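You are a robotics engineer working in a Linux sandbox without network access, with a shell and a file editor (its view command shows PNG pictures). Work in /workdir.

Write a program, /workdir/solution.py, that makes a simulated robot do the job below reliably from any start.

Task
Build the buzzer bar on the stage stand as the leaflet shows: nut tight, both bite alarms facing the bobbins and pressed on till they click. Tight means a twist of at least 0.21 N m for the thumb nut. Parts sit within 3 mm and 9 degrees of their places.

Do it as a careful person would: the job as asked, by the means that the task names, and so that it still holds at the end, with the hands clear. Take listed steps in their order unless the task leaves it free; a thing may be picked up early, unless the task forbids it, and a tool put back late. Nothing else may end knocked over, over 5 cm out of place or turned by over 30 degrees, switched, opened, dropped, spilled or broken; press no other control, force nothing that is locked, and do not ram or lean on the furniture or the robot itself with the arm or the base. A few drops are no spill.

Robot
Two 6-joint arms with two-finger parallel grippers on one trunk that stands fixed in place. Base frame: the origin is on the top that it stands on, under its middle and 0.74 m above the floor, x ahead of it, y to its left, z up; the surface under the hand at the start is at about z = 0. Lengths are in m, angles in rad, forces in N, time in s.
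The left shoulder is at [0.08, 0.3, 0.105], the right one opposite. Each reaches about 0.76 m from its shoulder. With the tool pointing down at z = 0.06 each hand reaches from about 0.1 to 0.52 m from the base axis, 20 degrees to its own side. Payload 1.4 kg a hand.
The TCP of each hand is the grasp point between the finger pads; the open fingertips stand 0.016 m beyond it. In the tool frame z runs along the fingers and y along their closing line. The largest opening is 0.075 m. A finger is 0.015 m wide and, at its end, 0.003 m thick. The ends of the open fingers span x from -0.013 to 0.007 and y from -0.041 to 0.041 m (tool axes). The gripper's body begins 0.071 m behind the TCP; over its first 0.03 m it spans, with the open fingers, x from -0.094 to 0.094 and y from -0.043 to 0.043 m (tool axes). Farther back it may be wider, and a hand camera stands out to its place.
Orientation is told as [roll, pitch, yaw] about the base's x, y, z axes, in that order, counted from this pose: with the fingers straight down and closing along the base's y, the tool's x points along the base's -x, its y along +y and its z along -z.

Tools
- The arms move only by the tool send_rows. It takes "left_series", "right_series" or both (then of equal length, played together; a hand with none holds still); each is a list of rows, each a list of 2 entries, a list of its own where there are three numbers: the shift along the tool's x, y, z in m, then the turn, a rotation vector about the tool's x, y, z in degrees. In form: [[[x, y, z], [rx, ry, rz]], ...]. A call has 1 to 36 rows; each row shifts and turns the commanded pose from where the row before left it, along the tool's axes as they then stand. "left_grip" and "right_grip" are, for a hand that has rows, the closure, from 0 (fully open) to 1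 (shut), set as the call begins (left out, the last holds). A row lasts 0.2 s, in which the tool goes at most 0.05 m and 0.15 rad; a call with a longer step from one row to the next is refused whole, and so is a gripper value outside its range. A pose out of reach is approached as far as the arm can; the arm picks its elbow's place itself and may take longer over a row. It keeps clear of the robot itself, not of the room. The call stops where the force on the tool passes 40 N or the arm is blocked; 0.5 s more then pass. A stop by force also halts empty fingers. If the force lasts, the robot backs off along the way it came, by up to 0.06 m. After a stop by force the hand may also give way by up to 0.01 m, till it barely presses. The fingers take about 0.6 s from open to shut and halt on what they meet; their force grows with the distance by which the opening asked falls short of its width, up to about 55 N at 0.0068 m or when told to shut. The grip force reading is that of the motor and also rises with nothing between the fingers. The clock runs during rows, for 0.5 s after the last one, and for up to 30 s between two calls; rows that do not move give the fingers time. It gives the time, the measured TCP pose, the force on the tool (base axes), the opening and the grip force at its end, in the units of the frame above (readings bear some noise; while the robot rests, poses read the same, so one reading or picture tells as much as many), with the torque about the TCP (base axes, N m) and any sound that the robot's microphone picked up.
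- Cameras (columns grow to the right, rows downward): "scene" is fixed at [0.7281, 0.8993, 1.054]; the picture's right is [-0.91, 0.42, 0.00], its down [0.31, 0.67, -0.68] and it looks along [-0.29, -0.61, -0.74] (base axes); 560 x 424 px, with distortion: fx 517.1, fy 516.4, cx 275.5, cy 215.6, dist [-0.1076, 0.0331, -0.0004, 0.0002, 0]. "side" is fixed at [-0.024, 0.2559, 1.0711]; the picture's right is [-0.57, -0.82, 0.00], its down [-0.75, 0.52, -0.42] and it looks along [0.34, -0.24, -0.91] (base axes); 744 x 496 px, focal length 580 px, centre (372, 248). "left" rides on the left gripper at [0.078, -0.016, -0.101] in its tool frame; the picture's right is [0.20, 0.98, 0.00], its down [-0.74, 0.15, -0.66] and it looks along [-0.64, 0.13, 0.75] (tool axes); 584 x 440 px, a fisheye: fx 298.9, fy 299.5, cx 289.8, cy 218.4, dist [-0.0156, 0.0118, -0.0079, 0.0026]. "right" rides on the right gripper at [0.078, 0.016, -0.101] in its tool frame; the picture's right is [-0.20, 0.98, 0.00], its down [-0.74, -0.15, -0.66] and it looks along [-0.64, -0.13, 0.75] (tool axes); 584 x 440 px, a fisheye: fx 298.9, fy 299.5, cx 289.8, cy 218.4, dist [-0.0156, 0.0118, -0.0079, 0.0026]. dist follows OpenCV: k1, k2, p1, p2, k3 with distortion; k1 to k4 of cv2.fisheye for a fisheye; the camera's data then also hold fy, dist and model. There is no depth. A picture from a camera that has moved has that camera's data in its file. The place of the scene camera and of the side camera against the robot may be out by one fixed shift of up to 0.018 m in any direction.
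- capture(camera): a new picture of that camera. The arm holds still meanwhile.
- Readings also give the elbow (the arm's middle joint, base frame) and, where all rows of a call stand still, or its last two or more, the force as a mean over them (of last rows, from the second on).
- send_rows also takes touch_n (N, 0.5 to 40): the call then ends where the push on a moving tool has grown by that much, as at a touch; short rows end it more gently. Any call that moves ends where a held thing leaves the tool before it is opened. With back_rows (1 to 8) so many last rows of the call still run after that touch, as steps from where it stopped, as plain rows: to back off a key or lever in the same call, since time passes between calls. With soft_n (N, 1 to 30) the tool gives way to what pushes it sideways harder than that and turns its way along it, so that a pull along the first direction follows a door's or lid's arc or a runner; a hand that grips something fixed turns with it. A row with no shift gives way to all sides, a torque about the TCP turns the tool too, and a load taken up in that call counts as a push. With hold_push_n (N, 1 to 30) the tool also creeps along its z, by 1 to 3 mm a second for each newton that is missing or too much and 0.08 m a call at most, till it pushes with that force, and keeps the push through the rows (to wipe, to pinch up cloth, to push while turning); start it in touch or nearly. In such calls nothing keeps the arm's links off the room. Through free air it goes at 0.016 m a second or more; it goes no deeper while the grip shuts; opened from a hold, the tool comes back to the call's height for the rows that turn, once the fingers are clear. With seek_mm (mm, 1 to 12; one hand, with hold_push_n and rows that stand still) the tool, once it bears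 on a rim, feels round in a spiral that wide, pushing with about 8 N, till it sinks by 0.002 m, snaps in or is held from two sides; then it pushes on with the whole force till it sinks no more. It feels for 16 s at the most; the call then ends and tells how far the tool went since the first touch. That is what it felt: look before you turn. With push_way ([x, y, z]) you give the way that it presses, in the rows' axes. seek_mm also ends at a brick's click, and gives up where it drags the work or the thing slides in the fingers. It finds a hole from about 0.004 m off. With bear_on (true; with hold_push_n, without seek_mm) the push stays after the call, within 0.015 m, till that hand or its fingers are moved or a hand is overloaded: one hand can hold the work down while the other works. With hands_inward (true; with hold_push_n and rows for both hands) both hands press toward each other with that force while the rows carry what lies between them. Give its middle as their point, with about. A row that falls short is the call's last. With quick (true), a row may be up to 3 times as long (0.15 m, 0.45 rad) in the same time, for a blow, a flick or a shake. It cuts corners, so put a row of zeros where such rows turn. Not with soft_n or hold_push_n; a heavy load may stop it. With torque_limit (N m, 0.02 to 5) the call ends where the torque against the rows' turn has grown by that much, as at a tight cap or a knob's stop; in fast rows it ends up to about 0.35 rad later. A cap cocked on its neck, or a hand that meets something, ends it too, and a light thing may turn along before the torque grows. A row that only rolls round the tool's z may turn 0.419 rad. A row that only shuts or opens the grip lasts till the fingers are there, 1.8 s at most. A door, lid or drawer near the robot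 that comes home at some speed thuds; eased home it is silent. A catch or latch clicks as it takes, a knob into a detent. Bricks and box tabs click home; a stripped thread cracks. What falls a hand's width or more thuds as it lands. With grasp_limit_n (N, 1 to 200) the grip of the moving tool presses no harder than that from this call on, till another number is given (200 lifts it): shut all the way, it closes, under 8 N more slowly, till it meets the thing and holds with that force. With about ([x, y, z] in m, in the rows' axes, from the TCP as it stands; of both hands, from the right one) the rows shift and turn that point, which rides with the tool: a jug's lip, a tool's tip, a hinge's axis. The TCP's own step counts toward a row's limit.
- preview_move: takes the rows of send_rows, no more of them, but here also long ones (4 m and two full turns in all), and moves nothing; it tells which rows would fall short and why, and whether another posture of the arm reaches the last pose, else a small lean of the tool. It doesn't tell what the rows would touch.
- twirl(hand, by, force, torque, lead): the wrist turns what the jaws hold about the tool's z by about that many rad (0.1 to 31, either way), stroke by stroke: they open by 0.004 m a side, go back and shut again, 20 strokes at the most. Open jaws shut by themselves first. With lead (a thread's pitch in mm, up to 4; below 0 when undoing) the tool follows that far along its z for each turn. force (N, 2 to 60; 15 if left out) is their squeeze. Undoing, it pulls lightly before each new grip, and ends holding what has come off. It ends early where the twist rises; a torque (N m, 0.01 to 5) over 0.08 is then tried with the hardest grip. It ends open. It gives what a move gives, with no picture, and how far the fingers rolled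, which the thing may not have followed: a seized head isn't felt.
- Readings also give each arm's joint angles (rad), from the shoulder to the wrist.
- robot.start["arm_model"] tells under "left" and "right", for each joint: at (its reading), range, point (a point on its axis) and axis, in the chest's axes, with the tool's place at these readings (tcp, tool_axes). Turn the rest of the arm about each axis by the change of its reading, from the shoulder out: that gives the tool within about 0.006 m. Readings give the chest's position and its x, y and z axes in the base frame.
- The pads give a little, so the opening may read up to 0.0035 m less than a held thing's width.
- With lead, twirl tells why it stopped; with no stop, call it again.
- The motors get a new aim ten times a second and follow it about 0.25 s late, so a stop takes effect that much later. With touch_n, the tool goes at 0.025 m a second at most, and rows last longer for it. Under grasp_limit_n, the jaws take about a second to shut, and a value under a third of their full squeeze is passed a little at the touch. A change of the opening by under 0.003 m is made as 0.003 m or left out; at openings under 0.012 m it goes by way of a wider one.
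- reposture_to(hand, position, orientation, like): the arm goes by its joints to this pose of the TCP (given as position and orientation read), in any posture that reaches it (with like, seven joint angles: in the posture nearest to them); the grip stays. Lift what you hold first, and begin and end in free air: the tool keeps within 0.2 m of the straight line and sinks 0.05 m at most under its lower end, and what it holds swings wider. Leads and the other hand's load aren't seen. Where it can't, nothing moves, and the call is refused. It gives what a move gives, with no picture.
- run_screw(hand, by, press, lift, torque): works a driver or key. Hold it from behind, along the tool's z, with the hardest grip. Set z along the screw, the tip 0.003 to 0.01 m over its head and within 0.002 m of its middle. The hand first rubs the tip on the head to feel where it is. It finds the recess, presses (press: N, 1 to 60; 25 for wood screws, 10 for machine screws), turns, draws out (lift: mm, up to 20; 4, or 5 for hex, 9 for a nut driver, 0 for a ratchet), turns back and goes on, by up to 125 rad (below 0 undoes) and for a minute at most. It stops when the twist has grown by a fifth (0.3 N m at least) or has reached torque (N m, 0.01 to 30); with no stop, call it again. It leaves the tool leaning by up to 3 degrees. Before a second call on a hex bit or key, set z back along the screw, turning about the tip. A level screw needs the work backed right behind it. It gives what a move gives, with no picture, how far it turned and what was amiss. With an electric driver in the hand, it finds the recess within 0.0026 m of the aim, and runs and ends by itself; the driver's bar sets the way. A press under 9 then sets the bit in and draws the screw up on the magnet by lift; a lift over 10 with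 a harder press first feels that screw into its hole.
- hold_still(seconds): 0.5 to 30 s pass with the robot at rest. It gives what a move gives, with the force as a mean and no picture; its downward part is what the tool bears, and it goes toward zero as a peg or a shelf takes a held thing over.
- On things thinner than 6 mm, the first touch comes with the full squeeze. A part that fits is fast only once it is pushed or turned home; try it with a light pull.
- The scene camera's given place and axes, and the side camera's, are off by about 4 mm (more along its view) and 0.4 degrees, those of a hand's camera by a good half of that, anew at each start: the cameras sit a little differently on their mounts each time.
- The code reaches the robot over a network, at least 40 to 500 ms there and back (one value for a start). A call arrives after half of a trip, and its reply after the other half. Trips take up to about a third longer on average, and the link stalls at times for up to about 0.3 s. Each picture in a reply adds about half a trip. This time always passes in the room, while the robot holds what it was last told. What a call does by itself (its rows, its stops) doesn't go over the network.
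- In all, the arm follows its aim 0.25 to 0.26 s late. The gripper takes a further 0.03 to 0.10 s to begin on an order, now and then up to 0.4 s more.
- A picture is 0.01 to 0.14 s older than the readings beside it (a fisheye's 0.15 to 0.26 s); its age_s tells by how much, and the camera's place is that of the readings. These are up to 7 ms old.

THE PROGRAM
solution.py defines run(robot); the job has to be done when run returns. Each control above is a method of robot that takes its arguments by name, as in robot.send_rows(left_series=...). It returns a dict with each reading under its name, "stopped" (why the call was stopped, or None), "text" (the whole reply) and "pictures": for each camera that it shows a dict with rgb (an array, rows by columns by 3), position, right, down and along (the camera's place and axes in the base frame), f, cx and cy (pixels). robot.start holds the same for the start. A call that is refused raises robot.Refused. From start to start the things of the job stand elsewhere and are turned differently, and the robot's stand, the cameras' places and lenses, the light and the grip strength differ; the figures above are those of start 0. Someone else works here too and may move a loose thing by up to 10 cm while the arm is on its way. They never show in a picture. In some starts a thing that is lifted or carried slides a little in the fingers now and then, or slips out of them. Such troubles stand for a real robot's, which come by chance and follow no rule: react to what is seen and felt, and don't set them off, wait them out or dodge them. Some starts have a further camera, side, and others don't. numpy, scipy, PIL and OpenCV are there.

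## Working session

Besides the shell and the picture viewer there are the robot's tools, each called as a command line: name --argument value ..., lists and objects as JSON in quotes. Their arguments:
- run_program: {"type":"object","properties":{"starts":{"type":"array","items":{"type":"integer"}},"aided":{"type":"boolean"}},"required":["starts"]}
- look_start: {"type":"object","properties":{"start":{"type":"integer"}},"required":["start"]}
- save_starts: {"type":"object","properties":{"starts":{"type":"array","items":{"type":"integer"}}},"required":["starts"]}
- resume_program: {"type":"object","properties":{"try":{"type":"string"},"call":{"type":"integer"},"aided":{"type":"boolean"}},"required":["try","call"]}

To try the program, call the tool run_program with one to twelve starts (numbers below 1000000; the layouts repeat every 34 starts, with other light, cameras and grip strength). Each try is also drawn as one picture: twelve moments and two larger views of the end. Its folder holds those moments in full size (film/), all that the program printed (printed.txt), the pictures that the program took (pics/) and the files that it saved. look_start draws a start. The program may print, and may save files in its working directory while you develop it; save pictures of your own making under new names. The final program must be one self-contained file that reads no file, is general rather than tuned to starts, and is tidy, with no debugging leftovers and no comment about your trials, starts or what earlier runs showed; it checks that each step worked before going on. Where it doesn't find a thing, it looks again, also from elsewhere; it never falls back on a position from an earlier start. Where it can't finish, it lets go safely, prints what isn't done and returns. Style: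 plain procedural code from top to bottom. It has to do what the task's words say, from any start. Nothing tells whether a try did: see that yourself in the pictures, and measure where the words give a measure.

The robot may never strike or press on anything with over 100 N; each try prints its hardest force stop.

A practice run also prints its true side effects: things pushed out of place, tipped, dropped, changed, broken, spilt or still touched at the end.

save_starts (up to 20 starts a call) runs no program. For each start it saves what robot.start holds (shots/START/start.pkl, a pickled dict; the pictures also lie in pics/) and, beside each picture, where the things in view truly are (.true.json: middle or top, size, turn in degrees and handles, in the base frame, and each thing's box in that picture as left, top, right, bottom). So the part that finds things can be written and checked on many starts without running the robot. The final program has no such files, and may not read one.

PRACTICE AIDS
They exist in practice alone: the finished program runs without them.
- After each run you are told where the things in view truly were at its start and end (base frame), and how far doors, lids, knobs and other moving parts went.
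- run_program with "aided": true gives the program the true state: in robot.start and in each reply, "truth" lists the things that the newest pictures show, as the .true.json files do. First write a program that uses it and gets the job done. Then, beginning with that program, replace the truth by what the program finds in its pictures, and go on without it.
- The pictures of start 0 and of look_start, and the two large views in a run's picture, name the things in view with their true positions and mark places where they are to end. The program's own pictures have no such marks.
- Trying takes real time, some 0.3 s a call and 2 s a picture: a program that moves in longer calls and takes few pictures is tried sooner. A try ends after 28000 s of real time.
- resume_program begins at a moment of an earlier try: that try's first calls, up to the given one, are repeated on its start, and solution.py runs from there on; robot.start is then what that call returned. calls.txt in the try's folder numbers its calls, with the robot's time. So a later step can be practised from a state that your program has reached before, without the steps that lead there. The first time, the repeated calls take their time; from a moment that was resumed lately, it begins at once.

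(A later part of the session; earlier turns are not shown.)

```bash
cd /workdir; cat src/f_motion.py src/g_look.py src/h_track.py
```

```text
# ---------------------------------------------------------------- keeping clear

FAR = 0.05
WIDE = 0.02


def hulls(bodies):
    """The hulls of (shape, pose, padding) triples, gathered in one frame."""
    corners, walls, pads = [], [], []
    for shape, pose, pad in bodies:
        corners.append(carry(pose, shape["corners"]))
        walls.append((shape["walls"] * [1, 1, 1, -1]) @ inv(pose))
        pads.append(np.full(len(shape["radius"]), pad))
    return dict(corners=np.vstack(corners), walls=np.vstack(walls), pads=np.concatenate(pads))


def joined(*scenes):
    return {key: np.concatenate([scene[key] for scene in scenes]) for key in scenes[0]}


def gaps(shape, poses, scene):
    """For each pose of a shape, a lower bound on its distance from the hulls of a scene, up to FAR."""
    walls, least = scene["walls"], np.full(len(poses), FAR)
    middles = carry(poses, shape["middle"]).astype(np.float32)
    heights = (middles.reshape(-1, 3) @ walls[:, k, :3].T.astype(np.float32) + walls[:, k, 3].astype(np.float32)
               for k in range(6))
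    apart = functools.reduce(np.maximum, heights).reshape(len(poses), -1, len(walls))
    which, own, other = np.nonzero(apart < shape["radius"][:, None] + scene["pads"] + FAR)
    planes = walls[other] @ poses[which]
    first = (planes[..., :3] @ shape["corners"][own].transpose(0, 2, 1)).min(2) + planes[..., 3]
    planes = (shape["walls"][own] * [1, 1, 1, -1]) @ inv(poses)[which]
    second = (planes[..., :3] @ scene["corners"][other].transpose(0, 2, 1)).min(2) + planes[..., 3]
    np.minimum.at(least, which, np.maximum(first.max(1), second.max(1)) - scene["pads"][other])
    return least


def heights(shape, poses):
    return (poses[:, 2, :3] @ shape["points"].T).min(1) + poses[:, 2, 3]


OWN_ARM = hulls([(LINKS[1], np.eye(4), 0.01), (LINKS[0], np.eye(4), 0.01)])
UNSEEN = {"leaflet": model([block("table", 330, 900, -700, 600, 0, 270, edges=False)]),
          "ears": model([block("table", 0, 900, -700, 700, 0, 120, edges=False)])}


def scene_for(world, arm, without=(), other_arm=True, more=()):
    """All that an arm has to keep clear of, with room left for the tall things that are not found yet."""
    bodies = [(FIXTURES, np.eye(4), 0.0), *more]
    for thing in world["things"]:
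        if thing["pose"] is None:
            bodies += [(UNSEEN[thing["name"]], np.eye(4), 0.0)] if thing["name"] in UNSEEN else []
        elif thing["name"] == "leaflet":
            bodies += [(shape, thing["pose"], 0.008) for shape in (thing["shape"], WALL)]
        elif thing["holder"] != arm["hand"] and not any(thing is other for other in without):
            bodies.append((thing["shape"], pose_of(world, thing), 0.0))
    for other in world["arms"].values():
        if other is not arm and other_arm:
            bodies += [(shape, pose, 0.025) for shape, pose in arm_bodies(other)]
    return hulls(bodies)


def room(arm, q, scene, opening=None, load=None, floor=0.002):
    """How much room is left round the arm, and round a (shape, pose) that it carries, at joint readings (n, 6).
    For the fingers and the load, the table counts as lying lower by the floor."""
    bodies = arm_bodies(arm, q, opening)
    upper_arm, tool = inv(bodies[1][1]), bodies[-1][1]
    least = [gaps(shape, poses, scene) - 0.008 for shape, poses in bodies[2:5]]
    for shape, poses in bodies[5:] + ([(load[0], tool @ load[1])] if load else []):
        least += [gaps(shape, poses, scene), heights(shape, poses) + floor, gaps(shape, upper_arm @ poses, OWN_ARM)]
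    return np.min(least + [heights(*bodies[3]), heights(*bodies[7])], axis=0)


def load_of(arm):
    return (arm["load"]["shape"], arm["load"]["pose"]) if arm["load"] else None


def travel(arm, q):
    """How far the hand has swept at each of a row of joint readings."""
    points = carry(tool_at(arm["hand"], q), [[0, 0, 0.02], [0.09, 0, -0.1], [-0.1, 0, -0.07]])
    return np.r_[0, np.cumsum(np.linalg.norm(np.diff(points, axis=0), axis=2).max(1))]


def through(arm, corners):
    """Joint readings at small steps along straight lines through the corners."""
    legs = [np.linspace(a, b, 2 + int(travel(arm, np.linspace(a, b, 6))[-1] / 0.012))[1:] for a, b in zip(corners, corners[1:])]
    return np.vstack([corners[0]] + legs)


def route(world, arm, goal, scene, opening):
    """A free way through the joints' space, with the room at each of its points; None if none is found."""
    rng, ends = world["rng"], np.array([arm["q"], goal])
    spare = room(arm, ends, scene, opening, load_of(arm))
    tools = frames_of(arm, ends)[6]
    for attempt in range(150):
        corners, wild = list(ends), min(attempt / 50, 1)
        if attempt:
            lifts = rng.normal(size=(2, 3)) * [0.05, 0.05, 0] * wild + np.outer(rng.uniform(0.3, 1, 2), UP) * (0.07 + 0.25 * wild)
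            vias = joints_to(arm, np.array([shift(*lift) @ tool for lift, tool in zip(lifts, tools)]))[0]
            vias = np.clip(vias + rng.normal(size=(2, 6)) * 0.15 * wild ** 2, JOINT_LOW + 0.05, JOINT_HIGH - 0.05)
            corners[1:1] = [vias, vias[:1], vias[1:], vias][attempt % 4]
        way = through(arm, corners)
        gone = travel(arm, way)
        needed = np.minimum(spare[0] + 0.2 * np.maximum(gone - 0.02, 0), spare[1] + 0.2 * np.maximum(gone[-1] - gone - 0.02, 0))
        needed = np.minimum(needed - 0.002, WIDE * (1 - attempt / 300))
        if (room(arm, way[::4], scene, opening, load_of(arm)) >= needed[::4]).all():
            left = room(arm, way, scene, opening, load_of(arm))
            if (left >= needed).all():
                return way, left
    return None


# ---------------------------------------------------------------- moving

STILL = [[0, 0, 0], [0, 0, 0]]


def take_reply(world, reply):
    world["reply"] = reply
    for hand, arm in world["arms"].items():
        note_pose(world, arm, read_pose(reply, hand))
        arm["opening"] = reply[hand + "_grip_width"]
    return reply


def halted(reply):
    return bool(reply["stopped"]) or any("out of reach" in key for key in reply)


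def send(world, arm, aims, opening=None, rest=1, **more):
    """Commands the tool through these poses, as they are read. Tells whether it went all the way."""
    rows = []
    for aim in aims:
        step = to_step(inv(arm["aim"]) @ aim)
        for left in range(1 + int(max(np.linalg.norm(step[:3]) / 0.049, np.linalg.norm(step[3:]) / 0.147)), 0, -1):
            step = to_step(inv(arm["aim"]) @ aim) / left
            rows.append([np.round(step[:3], 4).tolist(), np.round(step[3:] / DEG, 1).tolist()])
            arm["aim"] = arm["aim"] @ from_step(np.r_[rows[-1][0], np.radians(rows[-1][1])])
    rows += [STILL] * rest
    if opening is not None:
        more[arm["hand"] + "_grip"] = float(np.clip(1 - opening / OPEN, 0, 1))
    for first in range(0, len(rows), 36):
        reply = take_reply(world, world["robot"].send_rows(**{arm["hand"] + "_series": rows[first:first + 36]}, **more))
        if halted(reply):
            arm.update(aim=arm["read"], offset=np.zeros(6))
            LOG("HALT", reply["stopped"], [reply[key] for key in reply if "out of reach" in key], reply[arm["hand"] + "_ft_force"])
            return False
    return True


def follow(world, arm, way, left, opening=None):
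    """Sends a way in rows that are the shorter, the less room there is."""
    tools = tool_at(arm["hand"], way)
    turns = Rotation.from_matrix((inv(tools[:-1]) @ tools[1:])[:, :3, :3]).magnitude()
    shares = np.max([np.linalg.norm(np.diff(tools[:, :3, 3], axis=0), axis=1) / 0.047, turns / 0.14,
                     np.diff(travel(arm, way)) / (0.014 + np.maximum(left[1:], 0))], axis=0)
    time = np.r_[0, np.cumsum(shares)]
    ticks = np.linspace(0, time[-1], 2 + int(time[-1]))[1:]
    q = np.stack([np.interp(ticks, time, column) for column in way.T], -1)
    arm["offset"] = np.zeros(6)
    return send(world, arm, tool_at(arm["hand"], q), opening, rest=2)


def go(world, arm, goal, opening=None):
    """Moves an arm to joint readings through free air, and sets its opening on the way."""
    widest = None if opening is None else max(opening, arm["opening"])
    found = route(world, arm, goal, scene_for(world, arm), widest)
    return found is not None and follow(world, arm, *found, opening)


def glide(world, arm, tool, trim=0.0, pace=0.005, rest=1, **more):
    """Moves the tool straight to a true pose. The trim is the share of the present gap between command and reading
    that the command makes up for from now on."""
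    arm["offset"] = arm["offset"] + trim * (to_step(inv(arm["read"]) @ arm["aim"]) - arm["offset"])
    q = np.clip(joints_to(arm, tool)[0], JOINT_LOW + 0.005, JOINT_HIGH - 0.005)
    step = to_step(inv(arm["aim"]) @ tool_at(arm["hand"], q) @ from_step(arm["offset"]))
    count = 1 + int(max(np.linalg.norm(step[:3]), 0.06 * np.linalg.norm(step[3:])) / pace)
    return send(world, arm, [arm["aim"] @ from_step(step * (k + 1) / count) for k in range(count)], rest=rest, **more)


# ---------------------------------------------------------------- choosing where to look from

CELLS = np.array([(x, y, 0.01) for x in np.arange(0, 0.75, 0.035) for y in np.arange(-0.56, 0.65, 0.035)])


def robot_bodies(world):
    return [(FIXTURES, np.eye(4))] + [body for arm in world["arms"].values() for body in arm_bodies(arm)]


def view_from(world, arm, picture):
    """Prepares a hand camera's picture that was taken where the arm now stands."""
    note_pose(world, arm, camera_pose(picture) @ inv(arm["mount"]))
    camera = camera_of(arm)
    view = make_view(picture, camera, robot_bodies(world))
    view.update(arm=arm, twist=arm_twist(world, arm, camera_of))
    return view


def snap(world, arm):
    return view_from(world, arm, world["robot"].capture(camera=arm["hand"])["pictures"][arm["hand"]])


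def sight_mask(world, arm):
    """Where in its pictures a hand camera sees past its own open fingers."""
    if "mask" not in arm:
        picture = world["robot"].start["pictures"][arm["hand"]]
        free = make_view(picture, arm["mount"], hand_bodies(arm["hand"], np.eye(4), OPEN))["free"]
        arm.update(picture=picture, mask=cv2.erode(np.float32(free > 1), np.ones((25, 25))))
    return arm["picture"], arm["mask"]


def sharpness(world, arm, cameras, points, enough):
    """How well each camera pose shows each point, from 0 to 1; nearer than a certain distance adds nothing."""
    picture, mask = sight_mask(world, arm)
    at = carry(inv(cameras), points).astype(np.float32)
    distance = np.linalg.norm(at, axis=-1)
    steep = np.clip((cameras[:, None, 2, 3] - points[:, 2]) / distance / 0.65, 0, 1)
    return sample(mask, project(picture, at)) * np.minimum(enough / distance, 1) ** 2 * steep


def unhidden(world, arm, camera, points):
    """Which of the points no other thing hides from a camera."""
    bodies = [(t["shape"], pose_of(world, t)) for t in world["things"] if t["pose"] is not None and not t["holder"]]
    bodies += [body for other in world["arms"].values() if other is not arm for body in arm_bodies(other)]
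    toward = points - camera[:3, 3]
    return cast(bodies + [(FIXTURES, np.eye(4))], camera[:3, 3], unit(toward))[0] > np.linalg.norm(toward, axis=1) - 0.05


def viewpoints(world, arm, points, worth, distances, count=1500):
    """Random joint readings from which a hand camera sees some of the points."""
    rng = world["rng"]
    picture, mask = sight_mask(world, arm)
    targets = points[rng.choice(len(points), count, p=worth / worth.sum())]
    toward = targets - arm_base(arm["hand"])
    tools = (rot_z(np.arctan2(toward[:, 1], toward[:, 0])) @ rot_y(math.pi - rng.uniform(-0.2, 1.0, count))
             @ rot_x(rng.normal(0, 0.35, count)) @ rot_z(rng.uniform(-2, 2, count)))
    cameras = tools @ lens_of(arm)
    pixels = np.argwhere(mask[:, 120:-120] > 0)[:, ::-1] + [120.0, 0]
    rays = rays_of(picture, pixels[rng.integers(len(pixels), size=count)]) * rng.uniform(*distances, (count, 1))
    tools[:, :3, 3] = targets - np.einsum("nij,nj->ni", cameras[:, :3, :3], rays) - cameras[:, :3, 3]
    q, margin = joints_to(arm, tools)
    return q[margin > 0.08]


def go_look(world, arms, points, gain, distances):
    """Takes one of the arms to where it sees best. The gain tells what a view of the points, as sharp as given, is worth."""
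    offers = []
    for arm in arms:
        q = viewpoints(world, arm, points, gain(np.ones(len(points))) + 1e-9, distances)
        if len(q):
            cameras = frames_of(arm, q)[6] @ lens_of(arm)
            sharp = sharpness(world, arm, cameras, points, distances[0])
            effort = 1 + 0.1 * np.abs(q - arm["q"]).max(1)
            best = np.argsort(-gain(sharp).sum(1) / effort)[:200]
            best = best[room(arm, q[best], scene_for(world, arm), OPEN) > WIDE][:8]
            offers += [(gain(sharp[k] * unhidden(world, arm, cameras[k], points)).sum() / effort[k], arm, q[k]) for k in best]
    for worth, arm, q in sorted(offers, key=lambda offer: -offer[0])[:4]:
        if worth > 0 and go(world, arm, q, OPEN):
            return arm
    return None


def rise(world, arm):
    """Lifts a hand straight up from where it stands at the start, and draws it in high above the things."""
    tool = tool_at(arm["hand"], arm["q"])
    swing = rot_z(arm["q"][0])
    lean = [shift(*tool[:3, 3] + UP * up) @ swing @ rot_y(-pitch) @ inv(swing) @ shift(*-tool[:3, 3]) @ tool
            for up, pitch in ((0.03, 0.08), (0.07, 0.25), (0.13, 0.45))]
    corners = [arm["q"], *joints_for(arm["hand"], np.array(lean))[0]]
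    corners += [np.r_[arm["q"][0], PARKED[1:]], parked(arm)]
    way = through(arm, corners)
    return follow(world, arm, way, np.full(len(way), 0.03), OPEN)


PARKED = np.array([0.25, -0.5, 1.65, 1.4, 0.0, 0.0])


def parked(arm):
    return PARKED * [-SIDE[arm["hand"]], 1, 1, 1, 1, 1]


def make_way(world, arm, tools):
    """Parks the other arm where it leaves room for this one at some tool poses."""
    other = next(other for other in world["arms"].values() if other is not arm)
    bodies = [(shape, pose, 0.0) for q in joints_to(arm, np.array(tools))[0] for shape, pose in arm_bodies(arm, q)]
    spots = np.array([np.r_[swing * SIDE[other["hand"]], PARKED[1:]] for swing in (0.7, 1.1, 0.3, 1.5, -0.1, -0.5)])
    spare = room(other, spots, joined(scene_for(world, other, other_arm=False), hulls(bodies)))
    for k in np.argsort(-np.round(spare, 2), kind="stable")[:3]:
        if np.abs(spots[k] - other["q"]).max() < 0.06 or go(world, other, spots[k]):
            return True
    return False


# ---------------------------------------------------------------- keeping track of things that are known

def others_before(world, camera, thing):
    return [(other["shape"], inv(camera) @ pose_of(world, other)) for other in world["things"]
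            if other["sure"] and other is not thing]


def showing(world, view, thing):
    """Which share of a thing lies in the free part of a picture, and how large it looks (pixels)."""
    at = carry(inv(camera_of(view["arm"])) @ pose_of(world, thing), thing["shape"]["at"][::7])
    pixels = project(view["picture"], at)
    free = sample(view["free"], pixels) > np.linalg.norm(at, axis=1)
    return free.mean(), np.ptp(pixels[free], axis=0).max() if free.any() else 0.0


def measure(world, view, shape, pose, twist, others, slack):
    """Fits a model to a picture, as far from its pose as the filter allows, and prepares the filter's lesson."""
    camera = camera_of(view["arm"])
    local = inv(camera) @ pose
    rows = adjoint(inv(camera @ shift(*local[:3, 3]))) @ (twist - view["twist"])
    middle = carry(local, [shape["centre"]])[0]
    pixel = np.linalg.norm(middle) / view["picture"]["f"]
    blur = 0.35 * pixel / shape["size"]
    noise = np.diag([0.3 * pixel + slack[0]] * 3 + [blur + slack[1]] * 3) ** 2
    noise[:3, :3] += blur ** 2 * np.outer(middle, middle)
    lever = adjoint(shift(*middle - local[:3, 3]))
    noise = lever @ noise @ lever.T
    root = root_of(rows @ world["cov"] @ rows.T + noise)
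    fit = fit_model(view, shape, local, others, root, world["rng"])
    if fit:
        whiten = np.linalg.inv(root)
        soften = np.linalg.inv(3 * np.eye(6) + fit["facts"] @ whiten @ noise @ whiten.T)
        fit.update(lesson=(whiten @ rows, soften @ fit["facts"], soften @ fit["pull"]))
    return fit


def sight(world, view, thing):
    others = others_before(world, camera_of(view["arm"]), thing)
    fit = measure(world, view, thing["shape"], pose_of(world, thing), twist_of(world, thing), others, thing["slack"])
    if fit:
        fit["agreement"], fit["colour"] = agreement(view, thing["shape"], fit["pose"], others)
    return fit


def check_fingers(world, view):
    """Learns how the camera sits on the hand, from where it sees the open fingers."""
    arm = view["arm"]
    whole = dict(view, free=np.full_like(view["free"], 9))
    fit = measure(world, whole, OPEN_TIPS, tool_of(arm), arm_twist(world, arm, tool_of), [], (0.0, DEG))
    if fit and fit["share"] > 0.4:
        learn(world, *fit["lesson"])
    return fit
```

```bash
cd /workdir; cat src/i_find.py src/j_grips.py src/k_steps.py
```

```text
# ---------------------------------------------------------------- finding things whose place is not known

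BEARINGS = 16
ELEVATIONS = np.array([25, 42, 60, 80]) * DEG
INSIDE, AROUND = 44, 28


def likenesses(name, rest):
    """From each of many directions: points that show on a thing lying this way, points just round it, and their paints."""
    sort = KINDS[name]
    if ("likeness", rest) not in sort:
        shape, pose, rng, sets = sort["shape"], sort["rests"][rest], np.random.default_rng(0), []
        middle = carry(pose, [shape["centre"]])[0]
        grid = np.linspace(-1, 1, 64) * (1.1 * shape["size"] + 0.008)
        flat = np.stack(np.meshgrid(grid, grid), -1).reshape(-1, 2)
        for elevation, bearing in itertools.product(ELEVATIONS, np.arange(BEARINGS) * 2 * math.pi / BEARINGS):
            axes = (rot_z(bearing) @ rot_y(-elevation))[:3, :3]
            eye = middle + axes[:, 0] * (0.3 + shape["size"])
            rays = unit(middle + flat @ axes[:, 1:].T - eye)
            depth, paint, _ = cast([(shape, pose)], eye, rays)
            away, (rows, columns) = distance_transform_edt(paint.reshape(64, 64) == 0, grid[1] - grid[0], return_indices=True)
            depth = depth.reshape(64, 64)[rows, columns].ravel()
            chance = (paint > 0) * np.bincount(paint)[paint] ** -0.5
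            ring = np.flatnonzero(np.abs(away.ravel() - 0.003 - 0.06 * shape["size"]) < 0.035 * shape["size"] + 0.001)
            order = np.argsort(paint, kind="stable")
            chosen = order[np.searchsorted(np.cumsum(chance[order]) / chance.sum(), (np.arange(INSIDE) + 0.5) / INSIDE)]
            chosen = np.r_[chosen, rng.choice(ring, AROUND, replace=False)]
            sets.append(np.c_[eye + rays[chosen] * depth[chosen, None], paint[chosen]])
        sort["likeness", rest] = np.array(sets, np.float32)
    return sort["likeness", rest]


def likeness_for(sets, eye, places):
    """For a thing at each of some places (x, y, yaw), the set of points for the direction that it is seen from."""
    toward = eye[:2] - places[:, :2]
    bearing = np.round((np.arctan2(toward[:, 1], toward[:, 0]) - places[:, 2]) * BEARINGS / (2 * math.pi)).astype(int)
    elevation = np.abs(np.arctan2(eye[2] - sets[..., 2].mean(), np.hypot(*toward.T))[:, None] - ELEVATIONS).argmin(1)
    return sets[elevation * BEARINGS + bearing % BEARINGS]


def rate_places(view, camera, sets, clues, places):
    points = likeness_for(sets, camera[:3, 3], places)
    poses = rot_z(places[:, 2])
    poses[:, :2, 3] = places[:, :2]
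    pixels = project(view["picture"], carry((inv(camera) @ poses).astype(np.float32), points[..., :3]))
    columns, rows = np.moveaxis(np.clip(pixels + 0.5, 0, np.array(clues.shape[:0:-1]) - 1).astype(int), -1, 0)
    marks = clues[points[..., 3].astype(int), rows, columns]
    return 0.62 * marks[:, :INSIDE].mean(1) + 0.38 * marks[:, INSIDE:].mean(1)


def on_bench(places, name):
    reach = np.min([np.linalg.norm(places[:, :2] - arm_base(hand)[:2], axis=1) for hand in HANDS], axis=0)
    if name == "leaflet":
        return (reach < 0.8) & (places[:, 0] > 0.3) & (np.sin(places[:, 2]) < -0.2)
    return (reach < 0.72) & (places[:, 0] > -0.04) & (np.abs(places[:, 1]) < 0.72)


def candidates(world, view, clues, name, rest):
    """The most likely places (x, y, yaw) of a sort of thing in a picture, from random tries that are then refined."""
    rng, camera, sets, size = world["rng"], camera_of(view["arm"]), likenesses(name, rest), KINDS[name]["shape"]["size"]
    tries = []
    for paint in np.unique(sets[..., :INSIDE, 3]).astype(int):
        marked = cv2.blur(np.float32(clues[paint] > 0.5), (31, 31))
        rows, columns = np.nonzero((clues[paint] > 0.5) & view["bench"])
        if len(rows):
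            chance = 1 / (marked[rows, columns] + 0.05) ** 1.5
            some = rng.choice(len(rows), min(6000 if name == "arm" else 1500, 40 * len(rows)), p=chance / chance.sum())
            ways = rays_of(view["picture"], np.c_[columns[some], rows[some]].astype(float)) @ camera[:3, :3].T
            points = sets[:, :INSIDE][sets[:, :INSIDE, 3] == paint]
            points, yaws = points[rng.integers(len(points), size=len(some))], rng.uniform(-math.pi, math.pi, len(some))
            hits = camera[:3, 3] + ways * ((points[:, 2] - camera[2, 3]) / np.minimum(ways[:, 2], -1e-3))[:, None]
            tries.append(np.c_[hits[:, :2] - np.einsum("nij,nj->ni", rot_z(yaws)[:, :2, :2], points[:, :2]), yaws])
    places = np.vstack(tries + [np.zeros((0, 3))])
    for scale, keep in ((0.16, 24), (0.09, 12), (0.05, 6), (0.03, 4), (0, 4)):
        places = places[on_bench(places, name)]
        if not len(places):
            return []
        marks, best = rate_places(view, camera, sets, clues, places), []
        for k in np.argsort(-marks)[:300]:
            apart = np.linalg.norm(places[best, :2] - places[k, :2], axis=1) / size
            apart += np.abs(wrap(places[best, 2] - places[k, 2], 2 * math.pi / KINDS[name]["turns"]))
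            if len(best) < keep and (apart > 0.7).all():
                best.append(k)
        found = [(marks[k], places[k]) for k in best]
        jitter = rng.normal(size=(len(best), 50, 3)) * [scale * size, scale * size, 2 * scale]
        places = (places[best, None] + jitter * (np.arange(50) > 0)[:, None]).reshape(-1, 3)
    return found


def lay(world, thing, rest, place, twist, eye, spread):
    """Sets a thing on the table at a place (x, y, yaw). It shares the doubt of a frame, as seen from an eye."""
    pose = level(*place[:2], 0, place[2]) @ thing["rests"][rest]
    foot = shift(*carry(pose, [thing["shape"]["centre"]])[0])
    slide = adjoint(inv(foot)) @ twist
    ray = foot[:3, 3] - eye
    slide[:3] -= np.outer(ray / ray[2], slide[2])
    slide[3:5] = 0
    lean = (2.5 * MM, 6 * DEG) if rest else (0.2 * MM, 0.3 * DEG)
    put(world, thing, pose, np.array([spread, spread, lean[0], lean[1], lean[1] / 2, 7 * DEG]), foot @ rot_z(place[2]),
        adjoint(foot) @ slide)


def try_place(world, view, name, rest, place):
    """Fits the model at a likely place, with the spare thing of the filter standing in for it."""
    probe = world["probe"]
    probe.update(KINDS[name])
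    lay(world, probe, rest, place, view["twist"], camera_of(view["arm"])[:3, 3], 0.002 + 0.06 * probe["shape"]["size"])
    return sight(world, view, probe)


def clues_left(world, view):
    """The evidence for each paint in the pixels that neither the robot nor a known thing accounts for."""
    camera = camera_of(view["arm"])
    taken = np.uint8(view["free"] < 1)
    for shape, pose in others_before(world, camera, None):
        for corners in carry(pose, shape["corners"]):
            if corners[:, 2].min() > 0:
                edges = (corners[:, None] + np.linspace(0, 1, 5)[:, None, None, None] * (corners - corners[:, None])).reshape(-1, 3)
                cv2.fillConvexPoly(taken, cv2.convexHull(np.int32(project(view["picture"], edges))), 1)
    ways = pixel_rays(view["picture"], 4) @ camera[:3, :3].T
    ground = camera[:2, 3] + ways[..., :2] * (camera[2, 3] / np.maximum(-ways[..., 2:], 1e-3))
    near = np.uint8(np.linalg.norm(ground - [0.36, 0.05], axis=-1) < 0.7)
    view["bench"] = cv2.resize(near, taken.shape[::-1], interpolation=cv2.INTER_NEAREST) > 0
    return evidence(view) * (cv2.dilate(taken, np.ones((3, 3))) == 0)


def clear_sight(name, mark, fit):
    """Whether a fit is good enough to tell a thing from scratch."""
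    sort = KINDS[name]
    if fit is None or fit["seen"] < 0.65 or fit["length"] < 45:
        return False
    if fit["colour"] < 0.2 and np.isin(sort["shape"]["paint"], (RED, BLUE)).any():
        return False
    return fit["share"] - sort["clear"] + 0.3 * min(mark - 0.55, 0.2) + 0.3 * min(fit["agreement"] - 0.5, 0) > 0


def overlaps(world, shape, pose):
    bodies = [(thing["shape"], pose_of(world, thing), 0.0) for thing in world["things"] if thing["sure"]]
    return gaps(shape, pose[None], hulls(bodies + [(FIXTURES, np.eye(4), 0.0)]))[0] < -0.008


def best_offer(world, view, clues, name):
    """The way of lying and the place that show a thing of this sort most clearly in a picture, if any does."""
    offers, sort = [], KINDS[name]
    for rest in range(len(sort["rests"])):
        for mark, place in candidates(world, view, clues, name, rest):
            fit = try_place(world, view, name, rest, place) if mark > 0.33 else None
            if clear_sight(name, mark, fit) and not overlaps(world, sort["shape"], camera_of(view["arm"]) @ fit["pose"]):
                offers.append((mark + fit["share"] - 0.06 * (rest >= sort["steady"]), rest, place, fit, world["probe"]["pose"], world["cov"].copy()))
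    return max(offers, key=lambda offer: offer[0], default=None)


def discover(world, view):
    """Looks in a picture for the things whose place is unknown or in doubt, the large ones first."""
    probe, clues = world["probe"], None
    for name in KINDS:
        lost = [thing for thing in named(world, name) if not thing["sure"] and not thing["holder"]]
        while lost:
            clues = clues_left(world, view) if clues is None else clues
            offer = best_offer(world, view, clues, name)
            if offer is None:
                break
            _, rest, place, fit, probe["pose"], world["cov"] = offer
            learn(world, *fit["lesson"])
            lost.sort(key=lambda thing: 0.15 if thing["pose"] is None else np.linalg.norm(thing["pose"][:2, 3] - place[:2]))
            thing, clues = lost.pop(0), None
            put(world, thing, probe["pose"], np.zeros(6), np.eye(4), twist_of(world, probe))
            thing.update(sights=worth_of(fit), last=world["looks"])
            LOG("found", name, rest, place, offer[0], fit)


def worth_of(fit):
    """How much a sight counts toward being certain of a thing."""
    return fit["seen"] * min(1.0, (0.28 / np.linalg.norm(fit["pose"][:3, 3])) ** 2)


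def merit_of(thing, fit):
    """Above zero for a clear sight, far below where the thing is not there."""
    close = np.clip(0.25 - np.linalg.norm(fit["pose"][:3, 3]), 0, 0.08)
    return fit["share"] - thing["clear"] + close + 0.4 * min(fit["agreement"] - 0.4, 0) + min(fit["colour"], 0)


def follow_thing(world, view, thing):
    """Checks a thing in a picture that should show it. One that has shifted a little is given more play."""
    part, size = showing(world, view, thing)
    fit = sight(world, view, thing) if part > 0.15 and size > 12 else None
    if fit is None:
        return
    fixed = thing["name"] in ("leaflet", "stand") and thing["sights"] > 3
    if thing["sure"] and not fixed and part > 0.4 and (merit_of(thing, fit) < -0.12 or np.linalg.norm(fit["step"]) > 4.5):
        cov = world["cov"].copy()
        loosen(world, thing, *play_of(thing, 2.5))
        wider = sight(world, view, thing)
        if wider and merit_of(thing, wider) > max(merit_of(thing, fit) + 0.05 * (np.linalg.norm(fit["step"]) < 4.5), -0.1):
            LOG("   shifted", thing["name"], fit)
            fit = wider
        else:
            world["cov"] = cov
    merit = merit_of(thing, fit)
    if merit > (-0.15 if thing["sure"] else 0) and (part > 0.25 or thing["sights"] > 2):
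        learn(world, *fit["lesson"])
        thing.update(sure=True, sights=thing["sights"] + worth_of(fit), last=world["looks"])
    elif part > 0.6 and fit["seen"] > 0.6 and fit["length"] > 40 and merit < (-0.3 if thing["sights"] > 2 else -0.15):
        thing["sure"] = bool(fixed or thing["holder"] or thing["seat"])
    LOG("   seen" if merit > -0.15 else "   vague", thing["name"], thing["sure"], part, size, merit, fit)


def play_of(thing, scale):
    """How far, along and about which axes, a thing can shift where it is: in the fingers, on a post or on the table."""
    if thing["holder"]:
        return scale * np.r_[np.array([1.5, 0.2, 1.5]) * MM, np.array([0.6, 4, 0.6]) * DEG], shift(0, 0, 0.008)
    if thing["seat"]:
        return scale * np.r_[np.array([0.15, 0.15, 0.15]) * MM, np.array([0.3, 0.3, 1]) * DEG], thing["pose"]
    return scale * np.r_[np.array([1.5, 1.5, 0.05]) * MM, np.array([0.1, 0.1, 3]) * DEG], shift(*thing["pose"][:3, 3])


def look(world, arm):
    """Takes a picture, checks all the things that it should show, and looks in it for those that are missing."""
    view = snap(world, arm)
    world["looks"] += 1
    LOG("look", world["looks"], arm["hand"])
    if arm["opening"] > OPEN - 0.001 and arm["checks"] < 5:
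        check_fingers(world, view)
        arm["checks"] += 1
    for thing in sorted(world["things"], key=lambda thing: -thing["sights"]):
        if thing["pose"] is not None:
            follow_thing(world, view, thing)
    discover(world, view)
    LOGVIEW(world, view)


def just_seen(world, thing):
    return thing["last"] == world["looks"]


def chances(world, missing):
    """For each cell of the table, how likely it is that one of the missing things lies there."""
    stand, leaflet = named(world, "stand")[0], named(world, "leaflet")[0]
    odds = 1.0 * (np.linalg.norm(CELLS[:, :2] - [0.34, 0.06], axis=1) < 0.45)
    if leaflet["sure"]:
        x, y, _ = carry(inv(leaflet["pose"]), CELLS).T
        across, depth = (0.48, 0.62) if stand["sure"] else (0.35, 0.5)
        x = x - (inv(leaflet["pose"]) @ stand["pose"])[0, 3] if stand["sure"] else x
        odds = np.exp(-(x / across) ** 4 - (y / depth) ** 8) * ((y < -0.11) | ((y < 0) & (np.abs(x) > 0.22)))
    odds = odds * on_bench(CELLS, "stand")
    return sum(odds if thing["pose"] is None else
               0.1 * odds + 3 * np.exp(-(np.linalg.norm(CELLS[:, :2] - thing["pose"][:2, 3], axis=1) / 0.12) ** 4) for thing in missing)


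def survey(world, wanted, views):
    """Looks from place after place till the wanted things are found and each is seen well. Tells whether they are."""
    seen, arms = np.zeros(len(CELLS)), [arm for arm in world["arms"].values() if not arm["load"]]
    for count in range(views):
        missing = [thing for thing in wanted if not thing["sure"]]
        vague = [thing for thing in wanted if thing["sure"] and thing["sights"] < 1.5 and thing["name"] != "leaflet"]
        distances = (0.27, 0.4) if count < 9 and any(thing["pose"] is None for thing in missing) else (0.2, 0.3)
        if missing and not (vague and count > 6 and count % 3 == 0):
            odds = chances(world, missing)
            arm = go_look(world, arms, CELLS, lambda sharp: np.maximum(sharp - seen, 0) * odds, distances)
        elif vague:
            middles = np.array([carry(thing["pose"], [thing["shape"]["centre"]])[0] for thing in vague])
            arm = go_look(world, arms, middles, lambda sharp: sharp ** 2, (0.22, 0.3))
        else:
            break
        if arm:
            look(world, arm)
            camera = camera_of(arm)
            sharp = sharpness(world, arm, camera[None], CELLS, distances[0])[0] * unhidden(world, arm, camera, CELLS)
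            seen = 0.95 * (seen + (1 - seen) * sharp)
    return all(thing["sure"] for thing in wanted)


# ---------------------------------------------------------------- ways to hold the things

def grips(point, width, yaws, pitches, effort, seats=True, depth=3, askew=((0, 0),)):
    """Tool poses in a thing's frame that pinch it at a point (mm), from above or pitched about the closing line,
    which lies along y at yaw 0. The point lies at a depth past the TCP, or as deep as the table lets it.
    Askew grips are off the square by turns about the tool's x and z. Grips that don't seat only bring a thing nearer."""
    found = []
    for yaw, pitch, (lean, twist) in itertools.product(*(np.array(angles) * DEG for angles in (yaws, pitches, askew))):
        sin, cos = math.sin(pitch), math.cos(pitch)
        low = 16 - (point[2] - 1.2 - 5.3 * abs(sin)) / cos if cos > 0.3 else 0
        pad = shift(-5 * sin * MM * (low > depth), 0, -max(low, depth) * MM)
        found.append(dict(pose=level(*np.array(point) * MM, yaw) @ rot_y(-pitch) @ DOWN @ rot_x(lean) @ rot_z(twist) @ pad,
                          width=width * MM * (1 + 0.4 * math.hypot(lean, twist)), seats=seats, askew=math.hypot(lean, twist),
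                          effort=effort + (1.0 if low > depth else 0.6) * sin ** 2 + 6 * math.hypot(lean, twist)))
    return found


def all_grips():
    leaning, round_about, across = range(-45, 46, 5), range(-140, 141, 7), (90, 270)
    bar = grips((0, 0, 6.4), 28.6, (0, 180), leaning, 0)
    for s in (-1, 1):
        bar += grips((85 * s, -30, 30), 9.8, across, leaning[::2], 1.5, False)
        bar += grips((40 * s, -12.4, 6.4), 12.8, (-27.7 * s, 180 - 27.7 * s), leaning[::2], 0.5, False)
    arm = grips((0, 0, 3.4), 25.6, across, leaning, 0) + grips((0, -30, 3.4), 9.4, across, leaning[::2], 0.5, False)
    arm += grips((0, -58, 3.4), 18.8, [y + a for y in across for a in (-45, -22, 0, 22, 45)], leaning[::2], 0.8, False)
    ears = [grip for z in (40, 65, 90) for grip in grips((0, 24, z), 41.2, across, range(-56, 57, 7), z / 200)]
    for s in (-1, 1):
        ears += grips((18 * s, 24, 80), 5.2, (0, 180), range(-56, 57, 14), 1.5, False)
    alarm = [grip for z in (28, 40, 52) for grip in grips((0, 0, z), 41.4, across, round_about, abs(z - 40) / 100)]
    alarm += [grip for z in (24, 40, 56) for grip in grips((0, 6, z), 41.4, across, round_about[::2], 0.5, False, 10)]
    alarm += grips((0, 2, 7), 21.4, across, round_about[::2], 1.2, False, 10)
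    alarm += grips((0, 5, 40), 41.4, across, range(-135, 136, 15), 0.3, False, 10,
                   [(a * k, b * k) for a in (-12, 0, 12) for b in (-12, 0, 12) for k in (1, 1.8) if a or b])
    bobbin = grips((0, 0, 17), 19.2, (0,), round_about, 0)
    return {"bar": bar, "arm": arm, "ears": ears, "nut": grips((0, 0, 6.5), 29.4, (0,), leaning, 0),
            "red alarm": alarm, "blue alarm": alarm, "red bobbin": bobbin, "blue bobbin": bobbin}


GRIPS = all_grips()
STAND_OFF = 0.04
LIFT = 0.02
REGRIP = 1.2
SITE = model([block("table", -125, 125, -115, 45, 0, 100, edges=False)])
SLACKS = (0.022, 0.014, 0.009)


def twins(thing, poses):
    return poses[..., None, :, :] @ rot_z(np.arange(thing["turns"]) * 2 * math.pi / thing["turns"])


def backed(tools, distance):
    """Tool poses drawn back from a grip, half along the fingers and half upward."""
    out = tools.copy()
    out[..., :3, 3] += distance * unit(UP - tools[..., :3, 2])
    return out


def lifted(poses, height):
    return shift(0, 0, height) @ poses


def strains(arm, thing, choice, poses, rise):
    """How hard it is for an arm to hold a thing, to lift it by so much and to draw back empty:
    for each of some poses that differ only in place and yaw, for each of their twins, and for each of a choice of grips."""
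    tools = twins(thing, poses)[:, :, None] @ np.array([grip["pose"] for grip in choice])
    first, costs = tools[0].reshape(-1, 4, 4), np.full(tools.shape[:3], np.inf)
    lowest = np.min([heights(FINGERS[1], first), heights(PALMS[arm["hand"]], first) - 0.008], axis=0)
    open_to = np.broadcast_to((lowest > -0.001).reshape(tools.shape[1:3]), costs.shape)
    tools = tools[open_to]
    margin = np.min([joints_to(arm, at)[1] for at in (tools, backed(tools, STAND_OFF), lifted(tools, rise))], axis=0)
    costs[open_to] = np.where(margin > 0.05, 0.03 / np.maximum(margin - 0.02, 0.01), np.inf)
    return costs


def elbow_room(arm, others, thing, pose, grip, rise):
    """The room round a hand that takes or leaves a thing at a pose, and the opening that leaves the most.
    What lies just under the fingertips only has to stay untouched."""
    tool = pose @ grip["pose"]
    around = joined(others, hulls([(thing["shape"], lifted(pose, 0.005), -0.005)]))
    empty = joints_to(arm, np.array([tool] + [backed(lifted(tool, 0.005), d) for d in np.linspace(0, STAND_OFF, 4)]))[0]
    full = joints_to(arm, np.array([tool, lifted(tool, 0.005), lifted(tool, rise / 2), lifted(tool, rise)]))[0]

    def least(q, scene, opening):
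        spare = room(arm, q, scene, opening, floor=np.r_[0.001, [FAR] * (len(q) - 1)])
        return spare[1:].min() if spare[0] > (-0.002 if thing["holder"] else 0.0003) else -1

    best = (-1, OPEN)
    for slack in SLACKS:
        if slack / 2 + 0.004 > best[0]:
            best = max(best, (min(least(empty, around, grip["width"] + slack), slack / 2 + 0.004), grip["width"] + slack))
    return best[0] > 0 and min(best[0], least(full, others, grip["width"])), best[1]


def holds(world, thing, pose, rise, seating=False, more=()):
    """For each arm and grip, or for those that hold it now, the best way to hold a thing at a pose or at one of its twins."""
    found, arms, choice = [], list(world["arms"].values()), GRIPS[thing["name"]]
    if thing["holder"]:
        arms = [world["arms"][thing["holder"]]]
        choice = [dict(arms[0]["grip"], pose=inv(thing["pose"]), effort=0)]
    for arm in arms:
        others = scene_for(world, arm, [thing], other_arm=False, more=more)
        for grip, costs in zip(choice, strains(arm, thing, choice, pose[None], rise)[0].T):
            best = dict(cost=np.inf, arm=arm, grip=grip)
            for k in np.argsort(costs)[:12]:
                if costs[k] < best["cost"] - 0.25 and (grip["seats"] or not seating):
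                    spare, opening = elbow_room(arm, others, thing, twins(thing, pose)[k], grip, rise)
                    cost = costs[k] + 0.002 / (spare - 0.001) - 0.14 if spare > 0.002 else np.inf
                    if cost < best["cost"]:
                        best.update(cost=cost, pose=twins(thing, pose)[k], opening=opening)
            found.append(best)
    return found


def costs_of(found):
    return np.array([hold["cost"] + hold["grip"]["effort"] / 2 for hold in found])


def free_places(world, thing, rest):
    """Random poses in which a thing would rest on the table near the stand, well clear of all else."""
    rng, count = world["rng"], 900 if thing["turns"] == 1 else 150
    poses = rot_z(rng.uniform(-math.pi, math.pi, count))
    spots = np.c_[rng.uniform(-0.33, 0.33, count), rng.uniform(-0.25, 0.1, count), np.zeros(count)]
    poses[:, :2, 3] = carry(named(world, "stand")[0]["pose"], spots)[:, :2]
    poses = poses @ thing["rests"][rest]
    scene = scene_for(world, world["arms"]["left"], [thing], False, [(SITE, named(world, "stand")[0]["pose"], 0.0)])
    return poses[(gaps(thing["shape"], poses, scene) > 0.03) & (poses[:, 0, 3] > 0.1)]


def plan_for(world, thing, goal, rise, aside=False):
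    """The next move on a thing's way to its seat: straight there, or to a place where it can be gripped anew.
    Gives how to take it, how to leave it, and whether that is at the seat."""
    takes, leaves = holds(world, thing, thing["pose"], LIFT), holds(world, thing, goal, rise, True)
    before, after = costs_of(takes), costs_of(leaves)
    if aside:
        after = np.minimum(after, 5)
    k = np.argmin(before + after)
    bound = np.inf if aside else before[k] + after[k]
    best = (takes[k], leaves[k], True) if bound < np.inf else None
    if bound < REGRIP + 0.8:
        return best
    places = [free_places(world, thing, rest) for rest in range(thing["steady"])]
    there = np.vstack([np.hstack([strains(arm, thing, GRIPS[thing["name"]], poses, LIFT).min(1) for arm in world["arms"].values()])
                       for poses in places if len(poses)]) + [hold["grip"]["effort"] / 2 for hold in takes]
    holding = after
    for _ in range(3):
        onward = (there + holding).min(1) + REGRIP
        holding = np.minimum(after, (there + onward[:, None]).min(0))
    totals, places = (there + before).min(1) + onward, np.vstack(places)
    for p in np.argsort(totals)[:8]:
        if totals[p] < bound - 0.3:
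            drops = holds(world, thing, places[p], LIFT)
            first, second = before + costs_of(drops), holding + costs_of(drops)
            k = np.argmin(first)
            if first[k] + second.min() + REGRIP < bound:
                bound, best = first[k] + second.min() + REGRIP, (takes[k], drops[k], False)
    return best


# ---------------------------------------------------------------- the leaflet's steps
# Each: the part, the step whose part bears it, its place on that part, how far above that the post ends,
# and how far above it the part stops till it is turned or pressed home (mm).

STEPS = [
    ("bar", None, (0, 0, 62), 29, 0),
    ("nut", None, (0, 0, 76), 15, 8),
    ("arm", 0, (-85, -30, 13.5), 30.2, 0),
    ("arm", 0, (85, -30, 13.5), 30.2, 0),
    ("ears", 0, (-85, -30, 20.5), 23.2, 0),
    ("ears", 0, (85, -30, 20.5), 23.2, 0),
    ("red alarm", 0, (-85, -30, 27.5), 16.2, 4),
    ("blue alarm", 0, (85, -30, 27.5), 16.2, 4),
    ("red bobbin", 2, (0, -58, 7), 20.4, 0),
    ("blue bobbin", 3, (0, -58, 7), 20.4, 0),
]
HOVER = 0.014
```

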